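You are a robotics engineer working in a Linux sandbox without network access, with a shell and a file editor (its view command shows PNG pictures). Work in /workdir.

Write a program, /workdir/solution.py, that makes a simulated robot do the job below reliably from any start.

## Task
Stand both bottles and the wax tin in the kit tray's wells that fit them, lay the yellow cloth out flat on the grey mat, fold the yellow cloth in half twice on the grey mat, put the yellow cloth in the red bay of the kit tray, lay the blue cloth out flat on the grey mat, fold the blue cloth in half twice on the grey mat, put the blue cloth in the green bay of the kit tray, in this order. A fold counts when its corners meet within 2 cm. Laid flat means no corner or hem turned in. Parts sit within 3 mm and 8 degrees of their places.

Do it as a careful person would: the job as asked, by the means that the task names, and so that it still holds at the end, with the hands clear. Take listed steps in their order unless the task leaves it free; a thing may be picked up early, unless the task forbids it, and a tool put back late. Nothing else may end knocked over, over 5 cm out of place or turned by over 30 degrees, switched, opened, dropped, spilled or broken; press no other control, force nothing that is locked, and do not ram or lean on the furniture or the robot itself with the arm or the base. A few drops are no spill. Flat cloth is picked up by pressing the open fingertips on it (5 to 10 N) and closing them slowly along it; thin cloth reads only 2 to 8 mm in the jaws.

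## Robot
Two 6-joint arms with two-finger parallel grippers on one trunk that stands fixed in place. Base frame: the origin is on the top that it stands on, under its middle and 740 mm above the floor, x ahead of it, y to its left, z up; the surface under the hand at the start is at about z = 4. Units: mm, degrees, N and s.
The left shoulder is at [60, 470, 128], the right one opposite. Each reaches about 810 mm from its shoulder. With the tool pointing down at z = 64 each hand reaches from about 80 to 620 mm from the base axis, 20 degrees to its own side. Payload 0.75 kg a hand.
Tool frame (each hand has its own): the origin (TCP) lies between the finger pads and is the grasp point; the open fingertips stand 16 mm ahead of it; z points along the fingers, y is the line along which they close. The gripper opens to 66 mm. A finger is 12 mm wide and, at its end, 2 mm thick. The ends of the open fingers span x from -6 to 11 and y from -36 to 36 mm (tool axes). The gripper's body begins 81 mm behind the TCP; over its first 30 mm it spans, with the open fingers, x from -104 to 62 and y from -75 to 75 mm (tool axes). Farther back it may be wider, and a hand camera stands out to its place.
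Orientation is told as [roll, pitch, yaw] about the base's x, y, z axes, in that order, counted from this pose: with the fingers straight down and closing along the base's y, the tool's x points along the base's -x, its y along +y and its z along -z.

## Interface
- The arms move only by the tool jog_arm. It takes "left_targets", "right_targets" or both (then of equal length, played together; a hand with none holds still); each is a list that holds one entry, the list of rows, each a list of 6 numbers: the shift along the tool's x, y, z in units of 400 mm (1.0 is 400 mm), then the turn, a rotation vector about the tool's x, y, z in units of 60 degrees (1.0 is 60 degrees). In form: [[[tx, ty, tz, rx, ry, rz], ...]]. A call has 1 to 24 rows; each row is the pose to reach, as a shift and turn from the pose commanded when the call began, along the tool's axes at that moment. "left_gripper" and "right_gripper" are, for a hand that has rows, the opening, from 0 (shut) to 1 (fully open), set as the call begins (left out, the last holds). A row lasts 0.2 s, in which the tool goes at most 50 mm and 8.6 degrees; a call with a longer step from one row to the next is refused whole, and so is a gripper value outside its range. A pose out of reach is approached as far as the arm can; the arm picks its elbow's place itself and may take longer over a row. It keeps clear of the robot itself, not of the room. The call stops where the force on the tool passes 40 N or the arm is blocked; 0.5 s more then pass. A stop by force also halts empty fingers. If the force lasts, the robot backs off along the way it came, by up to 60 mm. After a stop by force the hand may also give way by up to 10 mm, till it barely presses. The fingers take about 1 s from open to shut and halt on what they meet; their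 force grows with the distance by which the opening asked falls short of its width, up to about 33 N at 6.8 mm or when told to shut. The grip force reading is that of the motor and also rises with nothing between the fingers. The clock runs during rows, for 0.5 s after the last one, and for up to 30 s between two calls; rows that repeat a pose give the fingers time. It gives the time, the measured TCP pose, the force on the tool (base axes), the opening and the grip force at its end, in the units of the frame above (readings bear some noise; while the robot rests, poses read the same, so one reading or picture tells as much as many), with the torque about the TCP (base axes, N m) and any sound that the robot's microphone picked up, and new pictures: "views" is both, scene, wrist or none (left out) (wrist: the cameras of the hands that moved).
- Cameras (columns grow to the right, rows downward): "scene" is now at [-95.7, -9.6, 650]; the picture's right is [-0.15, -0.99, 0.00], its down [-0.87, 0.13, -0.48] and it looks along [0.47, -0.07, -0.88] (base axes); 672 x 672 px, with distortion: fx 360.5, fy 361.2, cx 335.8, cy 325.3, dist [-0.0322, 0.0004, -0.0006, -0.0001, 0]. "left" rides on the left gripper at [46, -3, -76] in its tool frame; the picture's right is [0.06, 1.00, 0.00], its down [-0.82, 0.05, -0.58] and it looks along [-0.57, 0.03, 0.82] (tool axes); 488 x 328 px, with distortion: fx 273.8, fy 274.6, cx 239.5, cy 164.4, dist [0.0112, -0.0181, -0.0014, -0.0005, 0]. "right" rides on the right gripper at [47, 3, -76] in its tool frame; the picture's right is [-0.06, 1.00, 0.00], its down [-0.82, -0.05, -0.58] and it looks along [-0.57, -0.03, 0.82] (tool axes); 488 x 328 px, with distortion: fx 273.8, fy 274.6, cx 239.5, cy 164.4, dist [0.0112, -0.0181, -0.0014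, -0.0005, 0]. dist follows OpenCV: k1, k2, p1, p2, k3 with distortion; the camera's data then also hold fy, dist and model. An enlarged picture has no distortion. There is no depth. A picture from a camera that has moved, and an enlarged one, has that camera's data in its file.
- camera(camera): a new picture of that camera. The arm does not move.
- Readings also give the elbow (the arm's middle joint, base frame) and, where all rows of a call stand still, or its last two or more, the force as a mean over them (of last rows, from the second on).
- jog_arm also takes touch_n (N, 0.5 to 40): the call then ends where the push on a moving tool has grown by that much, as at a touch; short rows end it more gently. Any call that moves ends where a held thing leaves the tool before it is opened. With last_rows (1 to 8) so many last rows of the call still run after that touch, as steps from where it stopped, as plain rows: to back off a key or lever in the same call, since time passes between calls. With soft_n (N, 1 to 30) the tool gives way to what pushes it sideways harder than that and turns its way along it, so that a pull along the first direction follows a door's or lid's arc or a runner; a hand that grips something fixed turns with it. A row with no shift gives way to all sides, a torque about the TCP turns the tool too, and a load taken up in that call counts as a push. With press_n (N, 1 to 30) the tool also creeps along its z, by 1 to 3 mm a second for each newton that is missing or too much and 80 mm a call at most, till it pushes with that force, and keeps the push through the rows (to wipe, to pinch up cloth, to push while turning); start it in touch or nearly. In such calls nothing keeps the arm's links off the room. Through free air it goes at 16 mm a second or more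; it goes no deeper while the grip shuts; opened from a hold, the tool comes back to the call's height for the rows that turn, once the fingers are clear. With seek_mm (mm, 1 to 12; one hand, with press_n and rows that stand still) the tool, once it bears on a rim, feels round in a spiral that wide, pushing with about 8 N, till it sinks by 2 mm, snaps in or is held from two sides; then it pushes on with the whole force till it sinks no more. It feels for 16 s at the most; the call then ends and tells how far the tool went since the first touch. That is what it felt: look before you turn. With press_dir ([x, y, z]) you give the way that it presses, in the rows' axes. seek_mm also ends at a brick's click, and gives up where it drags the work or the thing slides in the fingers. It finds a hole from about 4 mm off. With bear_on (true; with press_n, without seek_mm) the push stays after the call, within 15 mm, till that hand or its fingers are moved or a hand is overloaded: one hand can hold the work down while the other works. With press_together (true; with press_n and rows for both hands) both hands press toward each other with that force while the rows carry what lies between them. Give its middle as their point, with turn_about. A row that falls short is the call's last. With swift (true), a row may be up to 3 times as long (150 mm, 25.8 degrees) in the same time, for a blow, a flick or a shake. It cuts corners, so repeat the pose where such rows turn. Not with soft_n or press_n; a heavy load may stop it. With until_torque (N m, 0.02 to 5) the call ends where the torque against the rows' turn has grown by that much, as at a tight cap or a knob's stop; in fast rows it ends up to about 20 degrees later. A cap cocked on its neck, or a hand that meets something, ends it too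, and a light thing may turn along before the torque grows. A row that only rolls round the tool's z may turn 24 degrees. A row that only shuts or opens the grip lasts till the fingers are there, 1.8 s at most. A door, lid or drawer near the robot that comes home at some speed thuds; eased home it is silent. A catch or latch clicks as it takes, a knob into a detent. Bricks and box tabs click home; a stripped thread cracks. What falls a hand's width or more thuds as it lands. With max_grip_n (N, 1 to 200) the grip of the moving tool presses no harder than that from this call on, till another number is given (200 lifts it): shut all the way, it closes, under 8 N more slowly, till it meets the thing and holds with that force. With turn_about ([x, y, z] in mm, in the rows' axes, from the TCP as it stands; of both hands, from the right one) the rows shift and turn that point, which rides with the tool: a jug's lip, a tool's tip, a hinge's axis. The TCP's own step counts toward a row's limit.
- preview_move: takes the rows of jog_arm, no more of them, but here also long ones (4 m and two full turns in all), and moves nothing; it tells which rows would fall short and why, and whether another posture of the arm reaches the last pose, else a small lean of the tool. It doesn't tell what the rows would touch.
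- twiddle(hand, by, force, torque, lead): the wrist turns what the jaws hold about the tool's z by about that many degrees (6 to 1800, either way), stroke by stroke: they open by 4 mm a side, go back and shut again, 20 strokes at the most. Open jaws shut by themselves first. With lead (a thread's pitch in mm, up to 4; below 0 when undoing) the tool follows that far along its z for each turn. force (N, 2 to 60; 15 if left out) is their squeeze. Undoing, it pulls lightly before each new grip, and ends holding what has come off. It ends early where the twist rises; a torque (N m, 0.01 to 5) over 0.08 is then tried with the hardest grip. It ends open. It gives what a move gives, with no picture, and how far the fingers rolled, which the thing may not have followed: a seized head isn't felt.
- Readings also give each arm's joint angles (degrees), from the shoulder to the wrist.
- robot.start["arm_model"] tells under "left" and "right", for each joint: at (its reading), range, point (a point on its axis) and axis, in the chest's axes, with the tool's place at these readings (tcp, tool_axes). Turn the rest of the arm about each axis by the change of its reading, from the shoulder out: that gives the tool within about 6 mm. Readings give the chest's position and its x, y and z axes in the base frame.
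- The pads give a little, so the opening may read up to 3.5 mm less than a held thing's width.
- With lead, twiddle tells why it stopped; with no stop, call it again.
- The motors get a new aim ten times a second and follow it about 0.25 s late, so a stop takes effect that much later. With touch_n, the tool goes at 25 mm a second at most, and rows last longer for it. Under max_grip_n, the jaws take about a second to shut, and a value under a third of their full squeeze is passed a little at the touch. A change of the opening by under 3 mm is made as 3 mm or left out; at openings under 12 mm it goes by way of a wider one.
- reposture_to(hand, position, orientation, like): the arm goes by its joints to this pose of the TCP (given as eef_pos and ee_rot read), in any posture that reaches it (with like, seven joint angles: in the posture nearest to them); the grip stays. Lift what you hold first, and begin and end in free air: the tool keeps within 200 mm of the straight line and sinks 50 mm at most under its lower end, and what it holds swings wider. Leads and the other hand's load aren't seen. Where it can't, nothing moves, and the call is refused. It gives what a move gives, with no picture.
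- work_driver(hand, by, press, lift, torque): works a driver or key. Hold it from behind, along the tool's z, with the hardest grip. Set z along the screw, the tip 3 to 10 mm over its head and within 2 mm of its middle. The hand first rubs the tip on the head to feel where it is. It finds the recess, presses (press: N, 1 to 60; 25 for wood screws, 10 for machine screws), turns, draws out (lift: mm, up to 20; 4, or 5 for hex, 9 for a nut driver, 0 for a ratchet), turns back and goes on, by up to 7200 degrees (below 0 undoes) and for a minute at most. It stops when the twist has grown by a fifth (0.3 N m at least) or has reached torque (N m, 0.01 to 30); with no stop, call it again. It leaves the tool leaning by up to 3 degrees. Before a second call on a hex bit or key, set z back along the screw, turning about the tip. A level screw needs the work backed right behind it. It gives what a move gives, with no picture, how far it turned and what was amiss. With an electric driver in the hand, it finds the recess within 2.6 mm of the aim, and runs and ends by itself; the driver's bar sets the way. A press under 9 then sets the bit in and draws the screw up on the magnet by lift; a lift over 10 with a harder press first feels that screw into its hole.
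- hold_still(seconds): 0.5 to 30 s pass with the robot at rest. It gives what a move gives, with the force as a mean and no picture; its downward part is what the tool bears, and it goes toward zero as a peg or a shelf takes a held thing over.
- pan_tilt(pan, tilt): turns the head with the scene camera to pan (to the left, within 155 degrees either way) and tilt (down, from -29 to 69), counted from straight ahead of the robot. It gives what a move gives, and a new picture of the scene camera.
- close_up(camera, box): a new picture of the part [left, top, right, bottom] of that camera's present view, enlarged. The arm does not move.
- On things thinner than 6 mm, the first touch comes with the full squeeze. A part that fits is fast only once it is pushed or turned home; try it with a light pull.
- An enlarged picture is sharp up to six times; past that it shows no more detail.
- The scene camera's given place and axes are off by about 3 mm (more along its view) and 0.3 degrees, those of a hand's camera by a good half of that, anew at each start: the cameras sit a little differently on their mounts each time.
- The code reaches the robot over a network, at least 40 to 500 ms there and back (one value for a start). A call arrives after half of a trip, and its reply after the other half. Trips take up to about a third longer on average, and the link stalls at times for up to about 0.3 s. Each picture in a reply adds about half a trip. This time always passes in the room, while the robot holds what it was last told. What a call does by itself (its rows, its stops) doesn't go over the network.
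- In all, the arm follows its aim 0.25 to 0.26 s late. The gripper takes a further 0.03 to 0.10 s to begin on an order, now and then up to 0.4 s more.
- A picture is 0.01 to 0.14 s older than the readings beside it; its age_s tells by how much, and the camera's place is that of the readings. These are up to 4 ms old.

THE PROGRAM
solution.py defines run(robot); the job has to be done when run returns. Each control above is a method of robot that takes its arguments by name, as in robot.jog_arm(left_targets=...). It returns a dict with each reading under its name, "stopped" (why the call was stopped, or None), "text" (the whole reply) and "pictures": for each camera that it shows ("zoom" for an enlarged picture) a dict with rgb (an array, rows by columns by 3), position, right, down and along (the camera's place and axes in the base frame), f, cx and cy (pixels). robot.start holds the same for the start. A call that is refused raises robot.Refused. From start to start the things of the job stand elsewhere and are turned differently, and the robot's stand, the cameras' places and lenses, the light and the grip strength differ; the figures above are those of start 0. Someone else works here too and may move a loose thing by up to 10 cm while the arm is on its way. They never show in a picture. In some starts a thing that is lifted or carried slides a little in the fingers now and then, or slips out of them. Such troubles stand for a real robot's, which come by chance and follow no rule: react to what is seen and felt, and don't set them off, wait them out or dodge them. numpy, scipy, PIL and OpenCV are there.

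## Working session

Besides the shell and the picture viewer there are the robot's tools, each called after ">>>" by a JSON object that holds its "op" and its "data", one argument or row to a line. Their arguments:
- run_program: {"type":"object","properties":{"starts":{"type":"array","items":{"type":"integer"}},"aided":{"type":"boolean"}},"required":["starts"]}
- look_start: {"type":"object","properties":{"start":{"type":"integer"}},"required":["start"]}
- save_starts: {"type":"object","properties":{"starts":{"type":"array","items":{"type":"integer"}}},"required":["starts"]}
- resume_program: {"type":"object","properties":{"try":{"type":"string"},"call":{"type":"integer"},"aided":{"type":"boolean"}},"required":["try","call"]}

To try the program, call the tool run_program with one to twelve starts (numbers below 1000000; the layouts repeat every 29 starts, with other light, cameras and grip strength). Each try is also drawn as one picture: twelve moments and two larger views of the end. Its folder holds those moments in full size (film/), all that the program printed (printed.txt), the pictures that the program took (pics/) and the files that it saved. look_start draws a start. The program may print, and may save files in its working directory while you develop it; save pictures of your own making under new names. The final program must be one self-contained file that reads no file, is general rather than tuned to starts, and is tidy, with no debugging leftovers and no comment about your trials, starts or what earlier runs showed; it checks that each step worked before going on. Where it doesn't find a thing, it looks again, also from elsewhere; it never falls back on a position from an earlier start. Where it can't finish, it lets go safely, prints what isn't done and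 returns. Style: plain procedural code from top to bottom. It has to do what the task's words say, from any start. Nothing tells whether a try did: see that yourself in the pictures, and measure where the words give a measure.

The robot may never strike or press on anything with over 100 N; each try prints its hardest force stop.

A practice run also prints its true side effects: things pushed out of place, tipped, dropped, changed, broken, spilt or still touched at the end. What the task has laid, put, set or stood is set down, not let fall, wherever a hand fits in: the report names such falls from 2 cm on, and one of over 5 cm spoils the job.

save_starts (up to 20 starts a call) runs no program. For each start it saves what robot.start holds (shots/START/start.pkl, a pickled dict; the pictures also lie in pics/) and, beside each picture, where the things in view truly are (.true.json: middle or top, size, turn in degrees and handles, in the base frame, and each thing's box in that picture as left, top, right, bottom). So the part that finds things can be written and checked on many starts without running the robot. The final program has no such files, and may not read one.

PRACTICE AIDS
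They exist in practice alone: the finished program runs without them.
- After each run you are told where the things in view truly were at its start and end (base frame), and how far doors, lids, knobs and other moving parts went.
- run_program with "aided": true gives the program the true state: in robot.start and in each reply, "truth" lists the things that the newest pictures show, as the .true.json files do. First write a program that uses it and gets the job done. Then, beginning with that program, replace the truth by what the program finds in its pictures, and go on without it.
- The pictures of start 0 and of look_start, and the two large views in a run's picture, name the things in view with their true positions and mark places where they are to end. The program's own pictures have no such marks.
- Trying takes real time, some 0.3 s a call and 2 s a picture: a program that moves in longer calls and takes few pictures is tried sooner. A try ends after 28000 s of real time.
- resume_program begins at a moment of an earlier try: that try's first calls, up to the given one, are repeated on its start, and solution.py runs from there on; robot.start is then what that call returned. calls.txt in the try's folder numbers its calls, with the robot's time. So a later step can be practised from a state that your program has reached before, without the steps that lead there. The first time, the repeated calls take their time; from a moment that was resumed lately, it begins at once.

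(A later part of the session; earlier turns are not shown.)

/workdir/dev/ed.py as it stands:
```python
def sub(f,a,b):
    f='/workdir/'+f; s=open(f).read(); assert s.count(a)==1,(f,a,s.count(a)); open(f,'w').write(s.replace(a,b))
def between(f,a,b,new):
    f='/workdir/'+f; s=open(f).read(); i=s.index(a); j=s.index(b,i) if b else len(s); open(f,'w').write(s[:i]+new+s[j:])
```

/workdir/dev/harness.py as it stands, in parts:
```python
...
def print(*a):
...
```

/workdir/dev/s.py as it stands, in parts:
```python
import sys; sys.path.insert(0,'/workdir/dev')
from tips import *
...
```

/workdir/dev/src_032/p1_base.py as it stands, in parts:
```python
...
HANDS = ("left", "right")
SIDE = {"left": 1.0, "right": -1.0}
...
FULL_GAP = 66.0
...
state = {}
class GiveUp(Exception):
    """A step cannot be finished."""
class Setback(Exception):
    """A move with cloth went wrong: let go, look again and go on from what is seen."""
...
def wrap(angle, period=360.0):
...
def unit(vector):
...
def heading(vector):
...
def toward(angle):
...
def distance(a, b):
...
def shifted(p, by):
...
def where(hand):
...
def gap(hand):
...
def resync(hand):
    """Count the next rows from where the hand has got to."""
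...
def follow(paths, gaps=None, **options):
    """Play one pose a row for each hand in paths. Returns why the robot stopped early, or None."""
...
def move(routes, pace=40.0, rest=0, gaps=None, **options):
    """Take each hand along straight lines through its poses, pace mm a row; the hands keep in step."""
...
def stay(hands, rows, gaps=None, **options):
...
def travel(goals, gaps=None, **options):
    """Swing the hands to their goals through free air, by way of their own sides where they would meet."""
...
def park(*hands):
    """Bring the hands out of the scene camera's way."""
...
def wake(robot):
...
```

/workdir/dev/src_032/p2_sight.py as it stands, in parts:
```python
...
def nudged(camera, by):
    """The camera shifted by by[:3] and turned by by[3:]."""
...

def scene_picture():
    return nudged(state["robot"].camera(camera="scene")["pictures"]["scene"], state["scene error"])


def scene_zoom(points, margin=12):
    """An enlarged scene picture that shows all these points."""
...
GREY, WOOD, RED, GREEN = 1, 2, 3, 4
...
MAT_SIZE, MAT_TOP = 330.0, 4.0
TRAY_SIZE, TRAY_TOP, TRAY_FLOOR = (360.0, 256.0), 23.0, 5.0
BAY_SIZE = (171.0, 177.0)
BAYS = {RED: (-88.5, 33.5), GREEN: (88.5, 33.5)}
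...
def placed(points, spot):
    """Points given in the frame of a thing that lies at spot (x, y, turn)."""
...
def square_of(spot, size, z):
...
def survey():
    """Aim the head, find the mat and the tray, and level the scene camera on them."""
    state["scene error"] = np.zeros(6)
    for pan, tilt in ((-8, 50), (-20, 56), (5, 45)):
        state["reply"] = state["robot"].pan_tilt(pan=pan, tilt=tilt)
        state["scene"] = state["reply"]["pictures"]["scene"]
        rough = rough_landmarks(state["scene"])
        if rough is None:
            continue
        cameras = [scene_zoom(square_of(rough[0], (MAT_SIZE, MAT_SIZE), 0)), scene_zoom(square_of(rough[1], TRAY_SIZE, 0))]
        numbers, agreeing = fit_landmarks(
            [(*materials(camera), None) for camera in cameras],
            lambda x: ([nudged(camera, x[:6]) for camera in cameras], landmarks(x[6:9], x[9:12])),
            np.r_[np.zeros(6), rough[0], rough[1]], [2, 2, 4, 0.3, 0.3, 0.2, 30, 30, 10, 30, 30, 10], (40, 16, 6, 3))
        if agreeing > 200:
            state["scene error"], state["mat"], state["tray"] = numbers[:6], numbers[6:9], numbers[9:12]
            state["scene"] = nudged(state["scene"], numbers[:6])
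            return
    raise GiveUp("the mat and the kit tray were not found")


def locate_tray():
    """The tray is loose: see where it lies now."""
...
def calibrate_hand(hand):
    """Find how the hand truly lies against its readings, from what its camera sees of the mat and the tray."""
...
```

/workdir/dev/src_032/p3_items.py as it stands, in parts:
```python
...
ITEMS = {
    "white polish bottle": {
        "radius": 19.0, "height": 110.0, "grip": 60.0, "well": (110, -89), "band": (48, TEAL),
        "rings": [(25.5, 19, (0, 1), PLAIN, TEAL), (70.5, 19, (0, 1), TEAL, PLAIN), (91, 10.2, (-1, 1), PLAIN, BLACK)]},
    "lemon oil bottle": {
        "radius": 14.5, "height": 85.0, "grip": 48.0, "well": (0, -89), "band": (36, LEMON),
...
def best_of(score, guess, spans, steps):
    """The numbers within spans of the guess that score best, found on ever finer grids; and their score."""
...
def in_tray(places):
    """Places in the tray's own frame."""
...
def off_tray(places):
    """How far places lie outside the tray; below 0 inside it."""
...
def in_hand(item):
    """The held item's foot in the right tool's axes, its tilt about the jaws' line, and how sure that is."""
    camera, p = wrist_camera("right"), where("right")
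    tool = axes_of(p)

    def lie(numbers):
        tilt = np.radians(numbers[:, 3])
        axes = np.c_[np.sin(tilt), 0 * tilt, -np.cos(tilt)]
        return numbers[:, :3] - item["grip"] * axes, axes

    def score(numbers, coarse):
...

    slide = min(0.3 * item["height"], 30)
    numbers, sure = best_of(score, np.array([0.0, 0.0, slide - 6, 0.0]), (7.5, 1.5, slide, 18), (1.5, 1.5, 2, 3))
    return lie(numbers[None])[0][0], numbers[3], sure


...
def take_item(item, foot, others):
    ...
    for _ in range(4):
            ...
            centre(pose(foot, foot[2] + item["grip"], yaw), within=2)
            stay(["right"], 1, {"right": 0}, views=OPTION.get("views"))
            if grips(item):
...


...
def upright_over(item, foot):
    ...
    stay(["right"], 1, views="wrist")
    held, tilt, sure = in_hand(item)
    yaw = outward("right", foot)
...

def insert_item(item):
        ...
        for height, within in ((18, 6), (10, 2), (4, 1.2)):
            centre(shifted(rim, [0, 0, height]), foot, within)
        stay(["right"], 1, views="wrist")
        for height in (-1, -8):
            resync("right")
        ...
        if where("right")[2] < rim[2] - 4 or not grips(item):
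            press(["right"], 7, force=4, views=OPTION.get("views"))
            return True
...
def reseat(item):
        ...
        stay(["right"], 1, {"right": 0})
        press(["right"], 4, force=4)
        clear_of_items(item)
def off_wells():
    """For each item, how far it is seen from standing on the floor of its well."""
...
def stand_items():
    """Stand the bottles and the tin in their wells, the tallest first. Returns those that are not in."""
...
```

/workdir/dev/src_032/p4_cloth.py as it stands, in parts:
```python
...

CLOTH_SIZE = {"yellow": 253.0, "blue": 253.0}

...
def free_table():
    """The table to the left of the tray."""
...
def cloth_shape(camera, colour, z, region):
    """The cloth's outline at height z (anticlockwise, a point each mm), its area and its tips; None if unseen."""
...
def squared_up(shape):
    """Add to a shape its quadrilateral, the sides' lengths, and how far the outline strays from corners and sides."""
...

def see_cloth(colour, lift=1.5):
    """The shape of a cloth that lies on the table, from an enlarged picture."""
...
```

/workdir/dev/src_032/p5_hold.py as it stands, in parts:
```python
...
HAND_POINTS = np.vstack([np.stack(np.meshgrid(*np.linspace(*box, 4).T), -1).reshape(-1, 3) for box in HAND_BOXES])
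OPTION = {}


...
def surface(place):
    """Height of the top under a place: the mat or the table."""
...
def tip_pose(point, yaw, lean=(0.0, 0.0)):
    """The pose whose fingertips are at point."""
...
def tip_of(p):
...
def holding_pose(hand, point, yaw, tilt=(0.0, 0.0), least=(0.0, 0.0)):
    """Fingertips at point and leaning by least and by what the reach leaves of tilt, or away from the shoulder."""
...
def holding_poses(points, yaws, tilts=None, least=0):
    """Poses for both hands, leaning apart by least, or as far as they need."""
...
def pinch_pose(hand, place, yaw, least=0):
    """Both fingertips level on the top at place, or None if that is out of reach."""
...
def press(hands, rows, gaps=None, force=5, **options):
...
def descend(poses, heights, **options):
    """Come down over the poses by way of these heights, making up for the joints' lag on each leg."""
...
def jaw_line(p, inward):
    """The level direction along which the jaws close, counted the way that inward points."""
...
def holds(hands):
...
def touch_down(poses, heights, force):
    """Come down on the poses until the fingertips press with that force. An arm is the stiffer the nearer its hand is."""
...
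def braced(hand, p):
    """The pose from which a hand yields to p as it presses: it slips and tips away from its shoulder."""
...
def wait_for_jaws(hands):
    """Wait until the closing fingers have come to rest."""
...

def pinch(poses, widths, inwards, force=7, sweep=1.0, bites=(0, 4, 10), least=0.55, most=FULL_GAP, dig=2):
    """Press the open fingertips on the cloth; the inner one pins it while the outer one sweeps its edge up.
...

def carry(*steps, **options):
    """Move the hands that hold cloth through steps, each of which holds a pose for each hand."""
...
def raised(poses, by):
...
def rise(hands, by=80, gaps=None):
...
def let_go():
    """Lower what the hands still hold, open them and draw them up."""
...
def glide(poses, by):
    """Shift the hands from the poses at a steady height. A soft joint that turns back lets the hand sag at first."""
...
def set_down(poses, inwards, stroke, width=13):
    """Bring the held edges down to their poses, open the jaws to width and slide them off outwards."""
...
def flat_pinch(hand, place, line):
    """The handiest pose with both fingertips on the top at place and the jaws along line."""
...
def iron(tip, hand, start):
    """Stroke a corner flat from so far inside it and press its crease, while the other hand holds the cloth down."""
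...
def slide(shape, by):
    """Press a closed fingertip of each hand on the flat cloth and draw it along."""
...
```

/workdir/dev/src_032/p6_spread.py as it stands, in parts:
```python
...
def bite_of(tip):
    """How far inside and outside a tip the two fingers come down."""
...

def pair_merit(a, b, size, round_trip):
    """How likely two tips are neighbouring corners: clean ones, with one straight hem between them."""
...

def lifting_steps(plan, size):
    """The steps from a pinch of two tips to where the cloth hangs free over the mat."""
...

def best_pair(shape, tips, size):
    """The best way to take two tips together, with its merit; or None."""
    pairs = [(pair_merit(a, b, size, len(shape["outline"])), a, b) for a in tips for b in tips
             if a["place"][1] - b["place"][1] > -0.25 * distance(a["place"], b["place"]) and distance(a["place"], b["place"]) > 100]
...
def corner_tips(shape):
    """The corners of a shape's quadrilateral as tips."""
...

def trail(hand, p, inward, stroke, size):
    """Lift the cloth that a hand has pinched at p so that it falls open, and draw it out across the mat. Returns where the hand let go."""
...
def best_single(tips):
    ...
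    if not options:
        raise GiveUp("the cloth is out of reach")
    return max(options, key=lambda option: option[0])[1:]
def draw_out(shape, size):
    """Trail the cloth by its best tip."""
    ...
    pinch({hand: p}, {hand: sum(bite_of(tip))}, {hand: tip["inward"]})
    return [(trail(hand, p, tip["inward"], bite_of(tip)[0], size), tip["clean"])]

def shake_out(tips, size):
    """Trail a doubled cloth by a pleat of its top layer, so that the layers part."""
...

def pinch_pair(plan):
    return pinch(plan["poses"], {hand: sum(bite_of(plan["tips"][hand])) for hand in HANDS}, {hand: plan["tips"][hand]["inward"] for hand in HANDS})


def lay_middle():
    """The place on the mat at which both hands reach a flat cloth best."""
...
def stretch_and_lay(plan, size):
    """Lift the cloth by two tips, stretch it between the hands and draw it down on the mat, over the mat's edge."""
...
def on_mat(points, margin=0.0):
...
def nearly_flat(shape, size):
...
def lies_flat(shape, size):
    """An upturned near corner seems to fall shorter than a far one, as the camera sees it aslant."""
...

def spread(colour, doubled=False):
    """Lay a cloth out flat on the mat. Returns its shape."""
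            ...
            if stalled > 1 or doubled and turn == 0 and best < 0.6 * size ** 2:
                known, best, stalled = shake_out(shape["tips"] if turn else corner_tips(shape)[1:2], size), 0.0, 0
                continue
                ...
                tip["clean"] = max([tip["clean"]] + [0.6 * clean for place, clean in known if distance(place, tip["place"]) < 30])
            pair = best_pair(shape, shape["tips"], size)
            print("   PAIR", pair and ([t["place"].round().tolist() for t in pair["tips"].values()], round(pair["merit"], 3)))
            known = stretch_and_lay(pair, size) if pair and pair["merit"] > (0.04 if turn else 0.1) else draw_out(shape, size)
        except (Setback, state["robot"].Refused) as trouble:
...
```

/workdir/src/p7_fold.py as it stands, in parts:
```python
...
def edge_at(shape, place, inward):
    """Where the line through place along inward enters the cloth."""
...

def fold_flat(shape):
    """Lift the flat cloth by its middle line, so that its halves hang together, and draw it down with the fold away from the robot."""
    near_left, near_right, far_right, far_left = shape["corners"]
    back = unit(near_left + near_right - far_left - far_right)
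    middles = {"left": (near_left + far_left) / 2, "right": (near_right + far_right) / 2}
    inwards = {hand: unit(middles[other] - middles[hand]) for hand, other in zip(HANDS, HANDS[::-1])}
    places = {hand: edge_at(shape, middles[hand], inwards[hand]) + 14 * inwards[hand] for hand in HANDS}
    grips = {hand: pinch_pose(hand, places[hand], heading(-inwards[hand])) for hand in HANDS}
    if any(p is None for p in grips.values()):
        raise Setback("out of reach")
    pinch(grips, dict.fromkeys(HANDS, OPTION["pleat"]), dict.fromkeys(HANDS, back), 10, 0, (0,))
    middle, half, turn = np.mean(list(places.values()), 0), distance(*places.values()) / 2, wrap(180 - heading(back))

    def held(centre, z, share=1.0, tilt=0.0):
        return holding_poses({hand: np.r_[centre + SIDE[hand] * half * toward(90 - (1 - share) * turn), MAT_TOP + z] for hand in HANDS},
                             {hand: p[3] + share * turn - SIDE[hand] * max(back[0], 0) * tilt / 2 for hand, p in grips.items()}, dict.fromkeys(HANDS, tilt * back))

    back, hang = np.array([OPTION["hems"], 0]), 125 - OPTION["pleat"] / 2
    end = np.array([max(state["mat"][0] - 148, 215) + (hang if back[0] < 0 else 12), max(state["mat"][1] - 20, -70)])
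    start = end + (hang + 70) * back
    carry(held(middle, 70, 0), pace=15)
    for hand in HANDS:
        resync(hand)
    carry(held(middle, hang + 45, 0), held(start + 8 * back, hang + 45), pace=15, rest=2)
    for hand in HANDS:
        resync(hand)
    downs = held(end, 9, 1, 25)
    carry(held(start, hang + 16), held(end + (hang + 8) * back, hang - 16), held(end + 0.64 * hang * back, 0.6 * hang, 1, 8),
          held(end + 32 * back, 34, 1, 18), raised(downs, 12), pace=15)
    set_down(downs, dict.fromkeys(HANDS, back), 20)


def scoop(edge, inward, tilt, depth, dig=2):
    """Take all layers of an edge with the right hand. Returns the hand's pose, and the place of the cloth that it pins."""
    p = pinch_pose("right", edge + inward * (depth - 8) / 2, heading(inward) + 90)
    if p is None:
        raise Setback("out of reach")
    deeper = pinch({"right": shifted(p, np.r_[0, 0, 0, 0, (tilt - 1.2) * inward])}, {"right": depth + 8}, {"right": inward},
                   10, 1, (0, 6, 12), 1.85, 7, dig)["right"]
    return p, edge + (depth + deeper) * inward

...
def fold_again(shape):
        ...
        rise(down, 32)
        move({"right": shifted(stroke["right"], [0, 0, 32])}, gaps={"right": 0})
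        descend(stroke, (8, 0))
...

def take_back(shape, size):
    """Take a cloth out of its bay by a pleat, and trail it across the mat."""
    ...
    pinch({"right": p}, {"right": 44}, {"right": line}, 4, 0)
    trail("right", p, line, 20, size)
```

```bash
cd /workdir; python3 - <<'E'
import sys,re; sys.path.insert(0,'/workdir/dev')
from ed import sub,between
p2,p3,p4,p5,p6,p7=['src/p%s.py'%n for n in('2_sight','3_items','4_cloth','5_hold','6_spread','7_fold')]
for f in (p2,p3,p4,p5,p6,p7):
    s=open(f).read(); s=re.sub(r'(?m)^ *print\("   [A-Z].*\n','',s); open(f,'w').write(s)
sub(p3,'{"right": 0}, views=OPTION.get("views"))','{"right": 0})')
sub(p3,'force=4, views=OPTION.get("views"))','force=4)')
sub(p3,'''foot, within)
        stay(["right"], 1, views="wrist")
''','''foot, within)
        stay(["right"], 1)
''')
sub(p3,'''foot in the right tool's axes, its tilt about the jaws' line, and how sure that is."""''','''foot in the right tool's axes, and its tilt about the jaws' line."""''')
sub(p3,'numbers, sure = best_of(score, np.array([0.0, 0.0, slide - 6','numbers, _ = best_of(score, np.array([0.0, 0.0, slide - 6')
sub(p3,'numbers[3], sure\n','numbers[3]\n')
sub(p3,'held, tilt, sure = in_hand(item)','held, tilt = in_hand(item)')
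sub(p2,'''def scene_picture():''','''def aim_head(pan, tilt):
    state["reply"] = state["robot"].pan_tilt(pan=pan, tilt=tilt)
    state["scene"] = nudged(state["reply"]["pictures"]["scene"], state["scene error"])


def scene_picture():''')
sub(p2,'''    for pan, tilt in ((-8, 50), (-20, 56), (5, 45)):
        state["reply"] = state["robot"].pan_tilt(pan=pan, tilt=tilt)
        state["scene"] = state["reply"]["pictures"]["scene"]
''','''    for state["head"] in ((-8, 50), (-20, 56), (5, 45)):
        aim_head(*state["head"])
''')
sub(p2,'''    for state["head"] in ((-8, 50), (-20, 56), (5, 45)):
        aim_head(*state["head"])
''','''    for head in ((-8, 50), (-20, 56), (5, 45)):
        aim_head(*head)
''')
sub(p2,'''state["scene"] = nudged(state["scene"], numbers[:6])''','''state["scene"], state["head"] = nudged(state["scene"], numbers[:6]), head''')
sub(p4,'CLOTH_SIZE = {"yellow": 253.0, "blue": 253.0}','CLOTH_SIZE = 253.0')
between(p4,'def see_cloth(',None,'''def cloth_on_table(colour, lift=1.5):
    """The shape of a cloth that lies on the table, from an enlarged picture; or None."""
    park(*HANDS)
    rough = cloth_shape(scene_picture(), colour, MAT_TOP, free_table())
    if not rough:
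        return None
    camera = scene_zoom(np.insert(rough["outline"], 2, MAT_TOP, 1))
    shape = cloth_shape(camera, colour, surface(rough["middle"]) + lift, free_table())
    return squared_up(shape) if shape and shape["area"] > 0.1 * CLOTH_SIZE ** 2 else None


def cloth_on_tray(colour, felts):
    """The shape of a cloth that lies in or over these bays; or None."""
    park(*HANDS)
    locate_tray()
    middles = np.array([BAYS[felt] for felt in felts])
    spot = np.r_[placed(middles.mean(0), state["tray"]), state["tray"][2]]
    region = square_of(spot, np.ptp(middles, axis=0) + BAY_SIZE + 50, TRAY_TOP)
    shape = cloth_shape(scene_zoom(region), colour, TRAY_FLOOR + 6, region)
    return squared_up(shape) if shape and shape["area"] > 0.07 * CLOTH_SIZE ** 2 else None


def find_cloth(colour):
    """The shape of a cloth wherever it lies. If it is not seen at once, the head looks round."""
    shape = cloth_on_table(colour) or cloth_on_tray(colour, BAYS)
    for head in ((30, 48), (10, 66), (-35, 48)):
        if not shape:
            aim_head(*head)
            shape = cloth_on_table(colour)
            aim_head(*state["head"])
            shape = shape or cloth_on_tray(colour, BAYS)
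    if not shape:
        raise GiveUp(f"the {colour} cloth was not found")
    return shape
''')
sub(p5,'OPTION = {}\n','')
between(p5,'def pinch(poses','def carry(','''def pinch(poses, widths, inwards, force=7, sweep=1.0, bites=(0, 4, 10)):
    """Press the open fingertips on the cloth; the inner one pins it while the outer one sweeps its edge up.

    With no sweep both fingers close on a pleat. A hand that ends empty tries again, wider by the next of the bites.
    """
    inwards = {hand: jaw_line(p, inwards[hand]) for hand, p in poses.items()}
    tilts, empty = dict.fromkeys(poses, 1.2 * sweep), list(poses)
    if travel(raised(poses, 70), widths):
        raise Setback("the way was blocked")
    for again, more in enumerate(bites):
        more = min(more, FULL_GAP - max(widths.values()))
        wider = {hand: widths[hand] + more for hand in empty}
        if again:
            rise(empty, 14)
            stay(empty, 2, wider)
        touch_down({hand: shifted(braced(hand, poses[hand]), np.r_[sweep * more / 2 * inwards[hand], 0, 0, tilts[hand] * inwards[hand]])
                    for hand in empty}, (32, 14), force)
        before = {hand: where(hand) for hand in empty}
        follow({hand: [shifted(before[hand], np.r_[sweep * (wider[hand] / 2 + 3) * inwards[hand], -2] * share) for share in (0.7, 1, 1)]
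                for hand in empty}, dict.fromkeys(empty, 0), press_n=force)
        wait_for_jaws(empty)
        empty = [hand for hand in empty if not holds([hand])]
        if not empty:
            return
        for hand in empty:
            tilts[hand] += (1.2 if again else 2) * np.sign((where(hand) - before[hand])[:2] @ inwards[hand])
    raise Setback("the cloth was not caught")


''')
# spreading: one cloth size
s=open(p6).read()
s=s.replace(', size, round_trip',', round_trip').replace('a, b, size, len(','a, b, len(').replace('(plan, size)','(plan)').replace('tips, size)','tips)').replace('"], size)','"])')
s=s.replace('stroke, size)','stroke)').replace('[0], size)','[0])').replace('20, size)','20)').replace('(shape, size)','(shape)').replace('(pair, size)','(pair)').replace('[1:2], size)','[1:2])')
s=s[:s.index('def spread(')]
s=re.sub(r'\bsize\b','CLOTH_SIZE',s)
s=s.replace('''def pinch_pair(plan):
    return pinch(plan["poses"], {hand: sum(bite_of(plan["tips"][hand])) for hand in HANDS}, {hand: plan["tips"][hand]["inward"] for hand in HANDS})
''','''def take_off_tray(shape):
    """Take a cloth off the tray by a pleat of its top layer, and trail it across the mat."""
    local, room = in_tray(shape["middle"]) + [-18, 18], np.array(BAY_SIZE) / 2 - 34
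    bay = min(BAYS.values(), key=lambda bay: distance(bay, local))
    line = toward(state["tray"][2] - 45)
    p = shifted(flat_pinch("right", placed(np.clip(local, bay - room, bay + room), state["tray"]), line), [0, 0, TRAY_FLOOR + 4])
    pinch({"right": p}, {"right": 44}, {"right": line}, 4, 0)
    trail("right", p, line, 20)
''').replace('    pinch_pair(plan)\n','''    pinch(plan["poses"], {hand: sum(bite_of(tip)) for hand, tip in plan["tips"].items()}, {hand: tip["inward"] for hand, tip in plan["tips"].items()})
''').replace('''    trail(hand, p, tip["inward"], 20)
    return []
''','''    trail(hand, p, tip["inward"], 20)
''')
s+='''def rough_corners(shape, before, pinched):
    """Which corners to iron: at first those that were pinched or fall short, later those that ironing still improves."""
    if not before:
        return [k for k, corner in enumerate(shape["corners"])
                if shape["missing"][k] > 7 or any(distance(corner, place) < 45 for place, _ in pinched)]
    gain = before[-1] - shape["missing"]
    return [k for k in range(4) if len(before) < 3 and shape["missing"][k] > 8 and (len(before) == 1 or gain[k] > 2)]


def spread(colour, doubled):
    """Lay a cloth out flat on the mat. Returns its shape."""
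    pinched, ironed, slid, best, stalled = [], [], 0, 0.0, 0
    for turn in range(36):
        shape = find_cloth(colour)
        share = shape["area"] / CLOTH_SIZE ** 2
        stalled = stalled + 1 if share < min(0.68, best + 0.05) else 0
        best = max(best, share)
        try:
            if nearly_flat(shape) and abs(heading(shape["corners"][0] - shape["corners"][1]) - 90) < 14 and slid < 3:
                middle, rough = shape["corners"].mean(0), rough_corners(shape, ironed, pinched)
                if not on_mat(shape["corners"], 2) or distance(middle, lay_middle()) > 32:
                    slid += 1
                    slide(shape, (lay_middle() + state["mat"][:2]) / 2 - middle)
                    continue
                if rough:
                    ironed.append(shape["missing"])
                    for k in rough:
                        iron(corner_tips(shape)[k], "left" if k in (0, 3) else "right", np.clip(2 * shape["missing"][k] + 30, 55, 90))
                    continue
                if lies_flat(shape):
                    return shape
            for tip in shape["tips"]:
                tip["clean"] = max([tip["clean"]] + [0.6 * clean for place, clean in pinched if distance(place, tip["place"]) < 30])
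            pinched, ironed, slid = [], [], 0
            if off_tray(shape["middle"]) < 0:
                take_off_tray(shape)
            elif stalled > 1 or doubled and turn == 0 and share < 0.6:
                best, stalled = 0.0, 0
                shake_out(shape["tips"] if turn else corner_tips(shape)[2:3])
            else:
                pair = best_pair(shape, shape["tips"])
                pinched = stretch_and_lay(pair) if pair and pair["merit"] > (0.04 if turn else 0.1) else draw_out(shape)
        except (Setback, state["robot"].Refused):
            let_go()
    raise GiveUp(f"the {colour} cloth would not lie flat")
'''
s=s.replace('''        raise GiveUp("the cloth is out of reach")''','''        raise Setback("out of reach")''')
open(p6,'w').write(s)
between(p7,'def fold_flat(',None,'''def fold_flat(shape):
    """Lift the flat cloth by its middle line, so that its halves hang together, and draw it down with the fold toward the robot."""
    near_left, near_right, far_right, far_left = shape["corners"]
    back = unit(near_left + near_right - far_left - far_right)
    middles = {"left": (near_left + far_left) / 2, "right": (near_right + far_right) / 2}
    inwards = {hand: unit(middles[other] - middles[hand]) for hand, other in zip(HANDS, HANDS[::-1])}
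    places = {hand: edge_at(shape, middles[hand], inwards[hand]) + 14 * inwards[hand] for hand in HANDS}
    grips = {hand: pinch_pose(hand, places[hand], heading(-inwards[hand])) for hand in HANDS}
    if any(p is None for p in grips.values()):
        raise Setback("out of reach")
    pleat, ahead = 36, np.array([1.0, 0.0])
    middle, half, turn = np.mean(list(places.values()), 0), distance(*places.values()) / 2, wrap(180 - heading(back))

    def held(centre, z, share=1.0, tilt=0.0):
        return holding_poses({hand: np.r_[centre + SIDE[hand] * half * toward(90 - (1 - share) * turn), MAT_TOP + z] for hand in HANDS},
                             {hand: p[3] + share * turn - SIDE[hand] * tilt / 2 for hand, p in grips.items()}, dict.fromkeys(HANDS, tilt * ahead))

    hang = (CLOTH_SIZE - pleat) / 2 - 1.5
    end = np.array([max(state["mat"][0] - 138, 225), max(state["mat"][1] - 26, -70)])
    start = end + (hang + 70) * ahead
    downs = held(end, 9, 1, 25)
    pinch(grips, dict.fromkeys(HANDS, pleat), dict.fromkeys(HANDS, back), 10, 0, (0,))
    carry(held(middle, 70, 0), pace=15)
    for hand in HANDS:
        resync(hand)
    carry(held(middle, hang + 45, 0), held(start + 8 * ahead, hang + 45), pace=15, rest=2)
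    for hand in HANDS:
        resync(hand)
    carry(held(start, hang + 16), held(end + (hang + 8) * ahead, hang - 16), held(end + 0.64 * hang * ahead, 0.6 * hang, 1, 8),
          held(end + 32 * ahead, 34, 1, 18), raised(downs, 12), pace=15)
    set_down(downs, dict.fromkeys(HANDS, ahead), 20)


def scooping_pose(edge, inward, depth):
    """The right hand's pose with one fingertip off the edge of a folded cloth and the other so far inside it."""
    p = pinch_pose("right", edge + inward * (depth - 8) / 2, heading(inward) + 90)
    if p is None:
        raise Setback("out of reach")
    return p


def scoop(p, inward, depth, rake):
    """Take all layers of an edge, with the hand raked so that its outer finger bears on the mat."""
    pinch({"right": shifted(p, np.r_[0, 0, 0, 0, rake * inward])}, {"right": depth + 8}, {"right": inward}, 10, 1, (0,))
    if not 1.85 <= gap("right") <= 7:
        raise Setback("the layers were not caught together")


def hold_down(place):
    """Press the left hand's closed fingers on the cloth, leaning clear of the right hand."""
    p = tip_pose(np.r_[place, MAT_TOP + 3], -15, 36 * toward(-88))
    if travel({"left": shifted(p, [0, 70, 70])}, {"left": 0}):
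        raise Setback("the way was blocked")
    touch_down({"left": p}, (40, 16), 3)
    press(["left"], 3, force=9, bear_on=True)


def fold_again(shape, again):
    """Lay the left end of the folded cloth on its right end, hold the fold down and stroke the top hem flat."""
    near_left, near_right, far_right, far_left = shape["corners"]
    inset, depth, across = 53, 34 + 5 * again, unit(near_right - far_right)
    start, end = far_left + inset * unit(near_left - far_left), far_right + inset * across
    way = unit(end - start)
    start, end = edge_at(shape, start, way), edge_at(shape, end, -way)
    p = scooping_pose(start, way, depth)
    scoop(p, way, depth, 2.3 + again)
    held = start + depth * way
    goal = end - (depth + OPTION["short"]) * way + ((tip_of(where("right"))[:2] - held) @ across - OPTION["shift"]) * across

    def leaning(place, z, share=1.0):
        return {"right": holding_pose("right", np.r_[place, MAT_TOP + z], p[3], -28 * share * way, (1 - share * OPTION["fade"]) * p[4:])}

    down = leaning(goal, 11)
    carry(*[leaning(held + (1 - np.cos(np.pi * share)) / 2 * (goal - held), 6 + 0.44 * distance(held, goal) * np.sin(np.pi * share),
                    np.clip(2 * share - 0.5, 0, 1)) for share in (0.12, 0.25, 0.37, 0.5, 0.63, 0.75)], raised(down, 22), pace=15)
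    descend(down, (8, 0))
    hold_down((start + end) / 2 + 20 * way + (98 - inset) * across)
    stay(down, 3, {"right": 20})
    glide(down, {"right": (depth + 10) * way})
    rise(down, 32)
    stroke = {"right": holding_pose("right", np.r_[end - (inset - 16) * across - 50 * way, MAT_TOP + 6], p[3], -28 * way)}
    move(raised(stroke, 32), gaps={"right": 0})
    descend(stroke, (8, 0))
    glide(stroke, {"right": 46 * way - 2 * across})
    press(["right"], 4, force=3)
    rise(down, 14)
    resync("left")
    rise(HANDS, 70)


def stow(shape, felt, again):
    """Lift the folded cloth by all its hems beside the open corner, turn it round and draw it into its bay over the far rim."""
    near_left, near_right, far_right, far_left = shape["corners"]
    way, aside, depth = unit(near_left + near_right - far_left - far_right), 32, 46 + 4 * again
    line = shape["corners"].mean(0) + aside * unit(near_right + far_right - near_left - far_left)
    hem, tail = edge_at(shape, line, way), edge_at(shape, line, -way)
    p = scooping_pose(hem, way, depth)
    hang, ahead = distance(hem, tail) - depth, toward(state["tray"][2])
    drop, turn = np.hypot(hang, CLOTH_SIZE / 4 + aside) - 13, (heading(ahead) - heading(way)) % 360
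    middle = placed(np.add(BAYS[felt], [0, aside - 2]), state["tray"])
    rim, end = middle + (BAY_SIZE[0] / 2 + 4) * ahead, middle + (distance(hem, tail) / 2 - hang) * ahead

    def hanging(place, z, share=1.0, tilt=25):
        return {"right": holding_pose("right", np.r_[place, z], p[3] + share * turn, tilt * toward(heading(way) + share * turn))}

    down = hanging(end, TRAY_FLOOR + 12)
    legs = [[hanging(tail - (hang + 3) * toward(angle)[0] * way, MAT_TOP + 4 + hang * toward(angle)[1], 0, angle / 3.6) for angle in (18, 40, 60)]
            + [hanging(tail - 25 * way, drop + 50, 0)],
            [hanging(tail + share * (rim + 32 * ahead - tail), drop + 52, share) for share in (0.25, 0.5, 0.75, 1)],
            [hanging(rim + 26 * ahead, drop + 14), hanging(rim - 12 * ahead, drop), hanging(rim - 0.55 * hang * ahead, 0.65 * drop),
             hanging(end + 24 * ahead, 40), raised(down, 14)]]
    scoop(p, way, depth, 3.8 + again)
    for leg in legs:
        carry(*leg, pace=13)
        resync("right")
    set_down(down, {"right": ahead}, 32, 24)


def neat(shape, sides, leeway):
    """Whether a folded cloth shows one clean rectangle with about these sides: no layer juts out or is turned back."""
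    return bool(shape and np.abs(shape["sides"] - sides).max() < 14 * leeway and shape["ragged"] < 9 * leeway
                and shape["missing"].max() < 16 * leeway)


def see_folded(colour, folds, leeway):
    """The shape of a cloth that lies neatly on the mat with so many folds."""
    shape = cloth_on_table(colour, 1 + 2 * folds)
    if not neat(shape, np.tile([CLOTH_SIZE / folds, CLOTH_SIZE / 2], 2) + 1.5, leeway) or not on_mat(shape["corners"], -6 * leeway):
        raise Setback("the fold is not even")
    return shape


def lies_in_bay(colour, felt, leeway):
    shape = cloth_on_tray(colour, [felt])
    return neat(shape, CLOTH_SIZE / 2, leeway) and np.all(np.abs(in_tray(shape["outline"]) - BAYS[felt]) < np.array(BAY_SIZE) / 2 + 3)


def fold_and_stow(colour, felt, attempt):
    """Spread, fold and stow a cloth. A step that goes wrong is tried again as long as the cloth still lies as it did."""
    leeway = 1 + attempt / 12
    fold_flat(spread(colour, attempt > 0))
    for again in range(3):
        shape = see_folded(colour, 1, leeway)
        try:
            fold_again(shape, again)
            break
        except Setback:
            let_go()
    for again in range(3):
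        shape = see_folded(colour, 2, leeway)
        locate_tray()
        try:
            stow(shape, felt, again)
            break
        except Setback:
            let_go()
    if not lies_in_bay(colour, felt, leeway):
        raise Setback("the cloth does not lie neatly in its bay")


def put_cloth_away(colour, felt):
    """Go through the steps for one cloth, from the beginning again if its corners do not meet."""
    for attempt in range(8):
        try:
            return fold_and_stow(colour, felt, attempt)
        except (Setback, state["robot"].Refused):
            let_go()
    raise GiveUp(f"the {colour} cloth could not be folded and stowed neatly")
''')
open('src/p9_run.py','w').write('''

# ---------------------------------------------------------------- the job

CLOTHS = {"yellow": RED, "blue": GREEN}


def run(robot):
    wake(robot)
    undone = [f"standing the {name} in its well" for name in ITEMS] + [f"folding and stowing the {colour} cloth" for colour in CLOTHS]
    try:
        park(*HANDS)
        survey()
        for hand in ("right", "left"):
            calibrate_hand(hand)
        left_out = stand_items()
        undone = [f"standing the {name} in its well" for name in left_out] + undone[len(ITEMS):]
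        for colour, felt in CLOTHS.items():
            put_cloth_away(colour, felt)
            undone.remove(f"folding and stowing the {colour} cloth")
        undone += [f"keeping the {name} in its well" for name, off in off_wells().items() if off > 4 and name not in left_out]
        undone += [f"keeping the {colour} cloth neat in its bay" for colour, felt in CLOTHS.items() if not lies_in_bay(colour, felt, 1.7)]
    except (GiveUp, Setback, robot.Refused) as trouble:
        print("Stopped:", trouble)
        let_go()
        park(*HANDS)
    for step in undone:
        print("Not done:", step)
''')
E
grep -n 'size\b' src/p6*.py | head; cat dev/check.py; cat dev/tips.py | head -20
```

```text
import sys,ast,builtins
s=open('/workdir/solution.py').read(); t=ast.parse(s)
names=set(dir(builtins))
for n in ast.walk(t):
    if isinstance(n,(ast.FunctionDef,ast.ClassDef)): names.add(n.name)
    if isinstance(n,ast.Name) and isinstance(n.ctx,ast.Store): names.add(n.id)
    if isinstance(n,ast.arg): names.add(n.arg)
    if isinstance(n,ast.alias): names.add(n.asname or n.name)
    if isinstance(n,ast.ExceptHandler) and n.name: names.add(n.name)
print('undefined:',{n.id for n in ast.walk(t) if isinstance(n,ast.Name)}-names)
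F={n.name:n for n in t.body if isinstance(n,ast.FunctionDef)}
for n in ast.walk(t):
    if isinstance(n,ast.Call) and isinstance(n.func,ast.Name) and n.func.id in F and not any(isinstance(a,ast.Starred) for a in n.args):
        a=F[n.func.id].args; k=len(n.args)+sum(kw.arg in [x.arg for x in a.args] for kw in n.keywords)
        if k<len(a.args)-len(a.defaults) or (k>len(a.args) and not a.vararg): print('args:',n.func.id,n.lineno)
if len(sys.argv)>1:
    used={n.id for n in ast.walk(t) if isinstance(n,ast.Name) and isinstance(n.ctx,ast.Load)}
    print('unused:',[f for f in F if f not in used],[x.id for n in t.body if isinstance(n,ast.Assign) for y in n.targets for x in ast.walk(y) if isinstance(x,ast.Name) and x.id not in used])
import sys; sys.path.insert(0,'/workdir/dev')
from load import *
exec(src())
def cam_of(d):
    st=pickle.loads(d['state']); return nudged(pic(d),st['scene error']),st
def true_of(L,i,name):
    for d in L[i::-1]:
        for t in d.get('truth') or []:
            if t['name']==name: return t
def draw(cam,sh,t,shift,z=3):
    im=cam['rgb'].copy()
    px=lambda p:tuple(int(v) for v in project(cam,np.r_[p[:2],z if len(p)<3 else p[2]]))
    if t:
        for k,c in enumerate(t['own_corners']): cv2.circle(im,px(np.array(c)+shift),5,(255,0,255),-1)
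    if sh:
        for tp in sh['tips']:
            cv2.line(im,px(tp['place']),px(tp['place']-12*tp['inward']),(255,0,0),2); q=px(tp['place']-22*tp['inward'])
            cv2.putText(im,'%d'%(100*tp['clean']),(q[0]-12,q[1]+8),0,0.8,(0,0,0),4);cv2.putText(im,'%d'%(100*tp['clean']),(q[0]-12,q[1]+8),0,0.8,(255,255,255),2)
    return im
if __name__=='__main__':
```

```bash
cd /workdir; ls; ls src dev; wc -l src/*.py
```

```text
dev
pics
runs
shots
solution.py
src
start0
view
dev:
a.py
bl.py
build.sh
cal.pkl
check.py
common.py
cz.py
e1.py
e10.py
e11.py
e12.py
e13.py
e14.py
e15.py
e16.py
e17.py
e18.py
e19.py
e2.py
e20.py
e21.py
e22.py
e23.py
e24.py
e25.py
e3.py
e4.py
e5.py
e6.py
e7.py
e8.py
e9.py
ears.py
ed.py
edge.py
f.py
f1.py
f1b.py
f1c.py
f1d.py
f2.py
fe.py
fr.py
fs.py
g.sh
gd.py
geo.py
gf.py
gl.py
hang.py
harness.py
hl.py
it.py
keys.py
kin0.py
lays.py
lib0.py
load.py
log1.py
m.py
mont.py
oc.py
pairs.py
pairs2.py
pin.py
plot.py
pr.py
q.py
replay.py
resume.py
rf.py
rs.py
s.py
s2.py
s3.py
s4.py
seq.sh
seq2.py
sh.py
shapes.pkl
sim.py
sim2.py
sim3.py
sp.py
sp2.py
sq.py
src_013
src_018
src_020
src_021
src_022
src_023
src_023b
src_024
src_025
src_026
src_027
src_028
src_029
src_030
src_031
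src_032
st.py
sum.py
t1.py
t10.py
t11.py
t12.py
t13.py
t14.py
t15.py
t16.py
t17.py
t18.py
t19.py
t2.py
t3.py
t4.py
t5.py
t6.py
t7.py
t8.py
t9.py
tb.py
tc.py
tips.py
tr.py
tr12.py
tr12b.py
tr2.py
v1.py
v12.py
v12b.py
v12c.py
v2.py
v3.py
w.py
wr.py
z.py
zs.py
zz.py

src:
p1_base.py
p2_sight.py
p3_items.py
p4_cloth.py
p5_hold.py
p6_spread.py
p7_fold.py
p9_run.py
  331 src/p1_base.py
  341 src/p2_sight.py
  323 src/p3_items.py
  138 src/p4_cloth.py
  237 src/p5_hold.py
  231 src/p6_spread.py
  186 src/p7_fold.py
   28 src/p9_run.py
 1815 total
```

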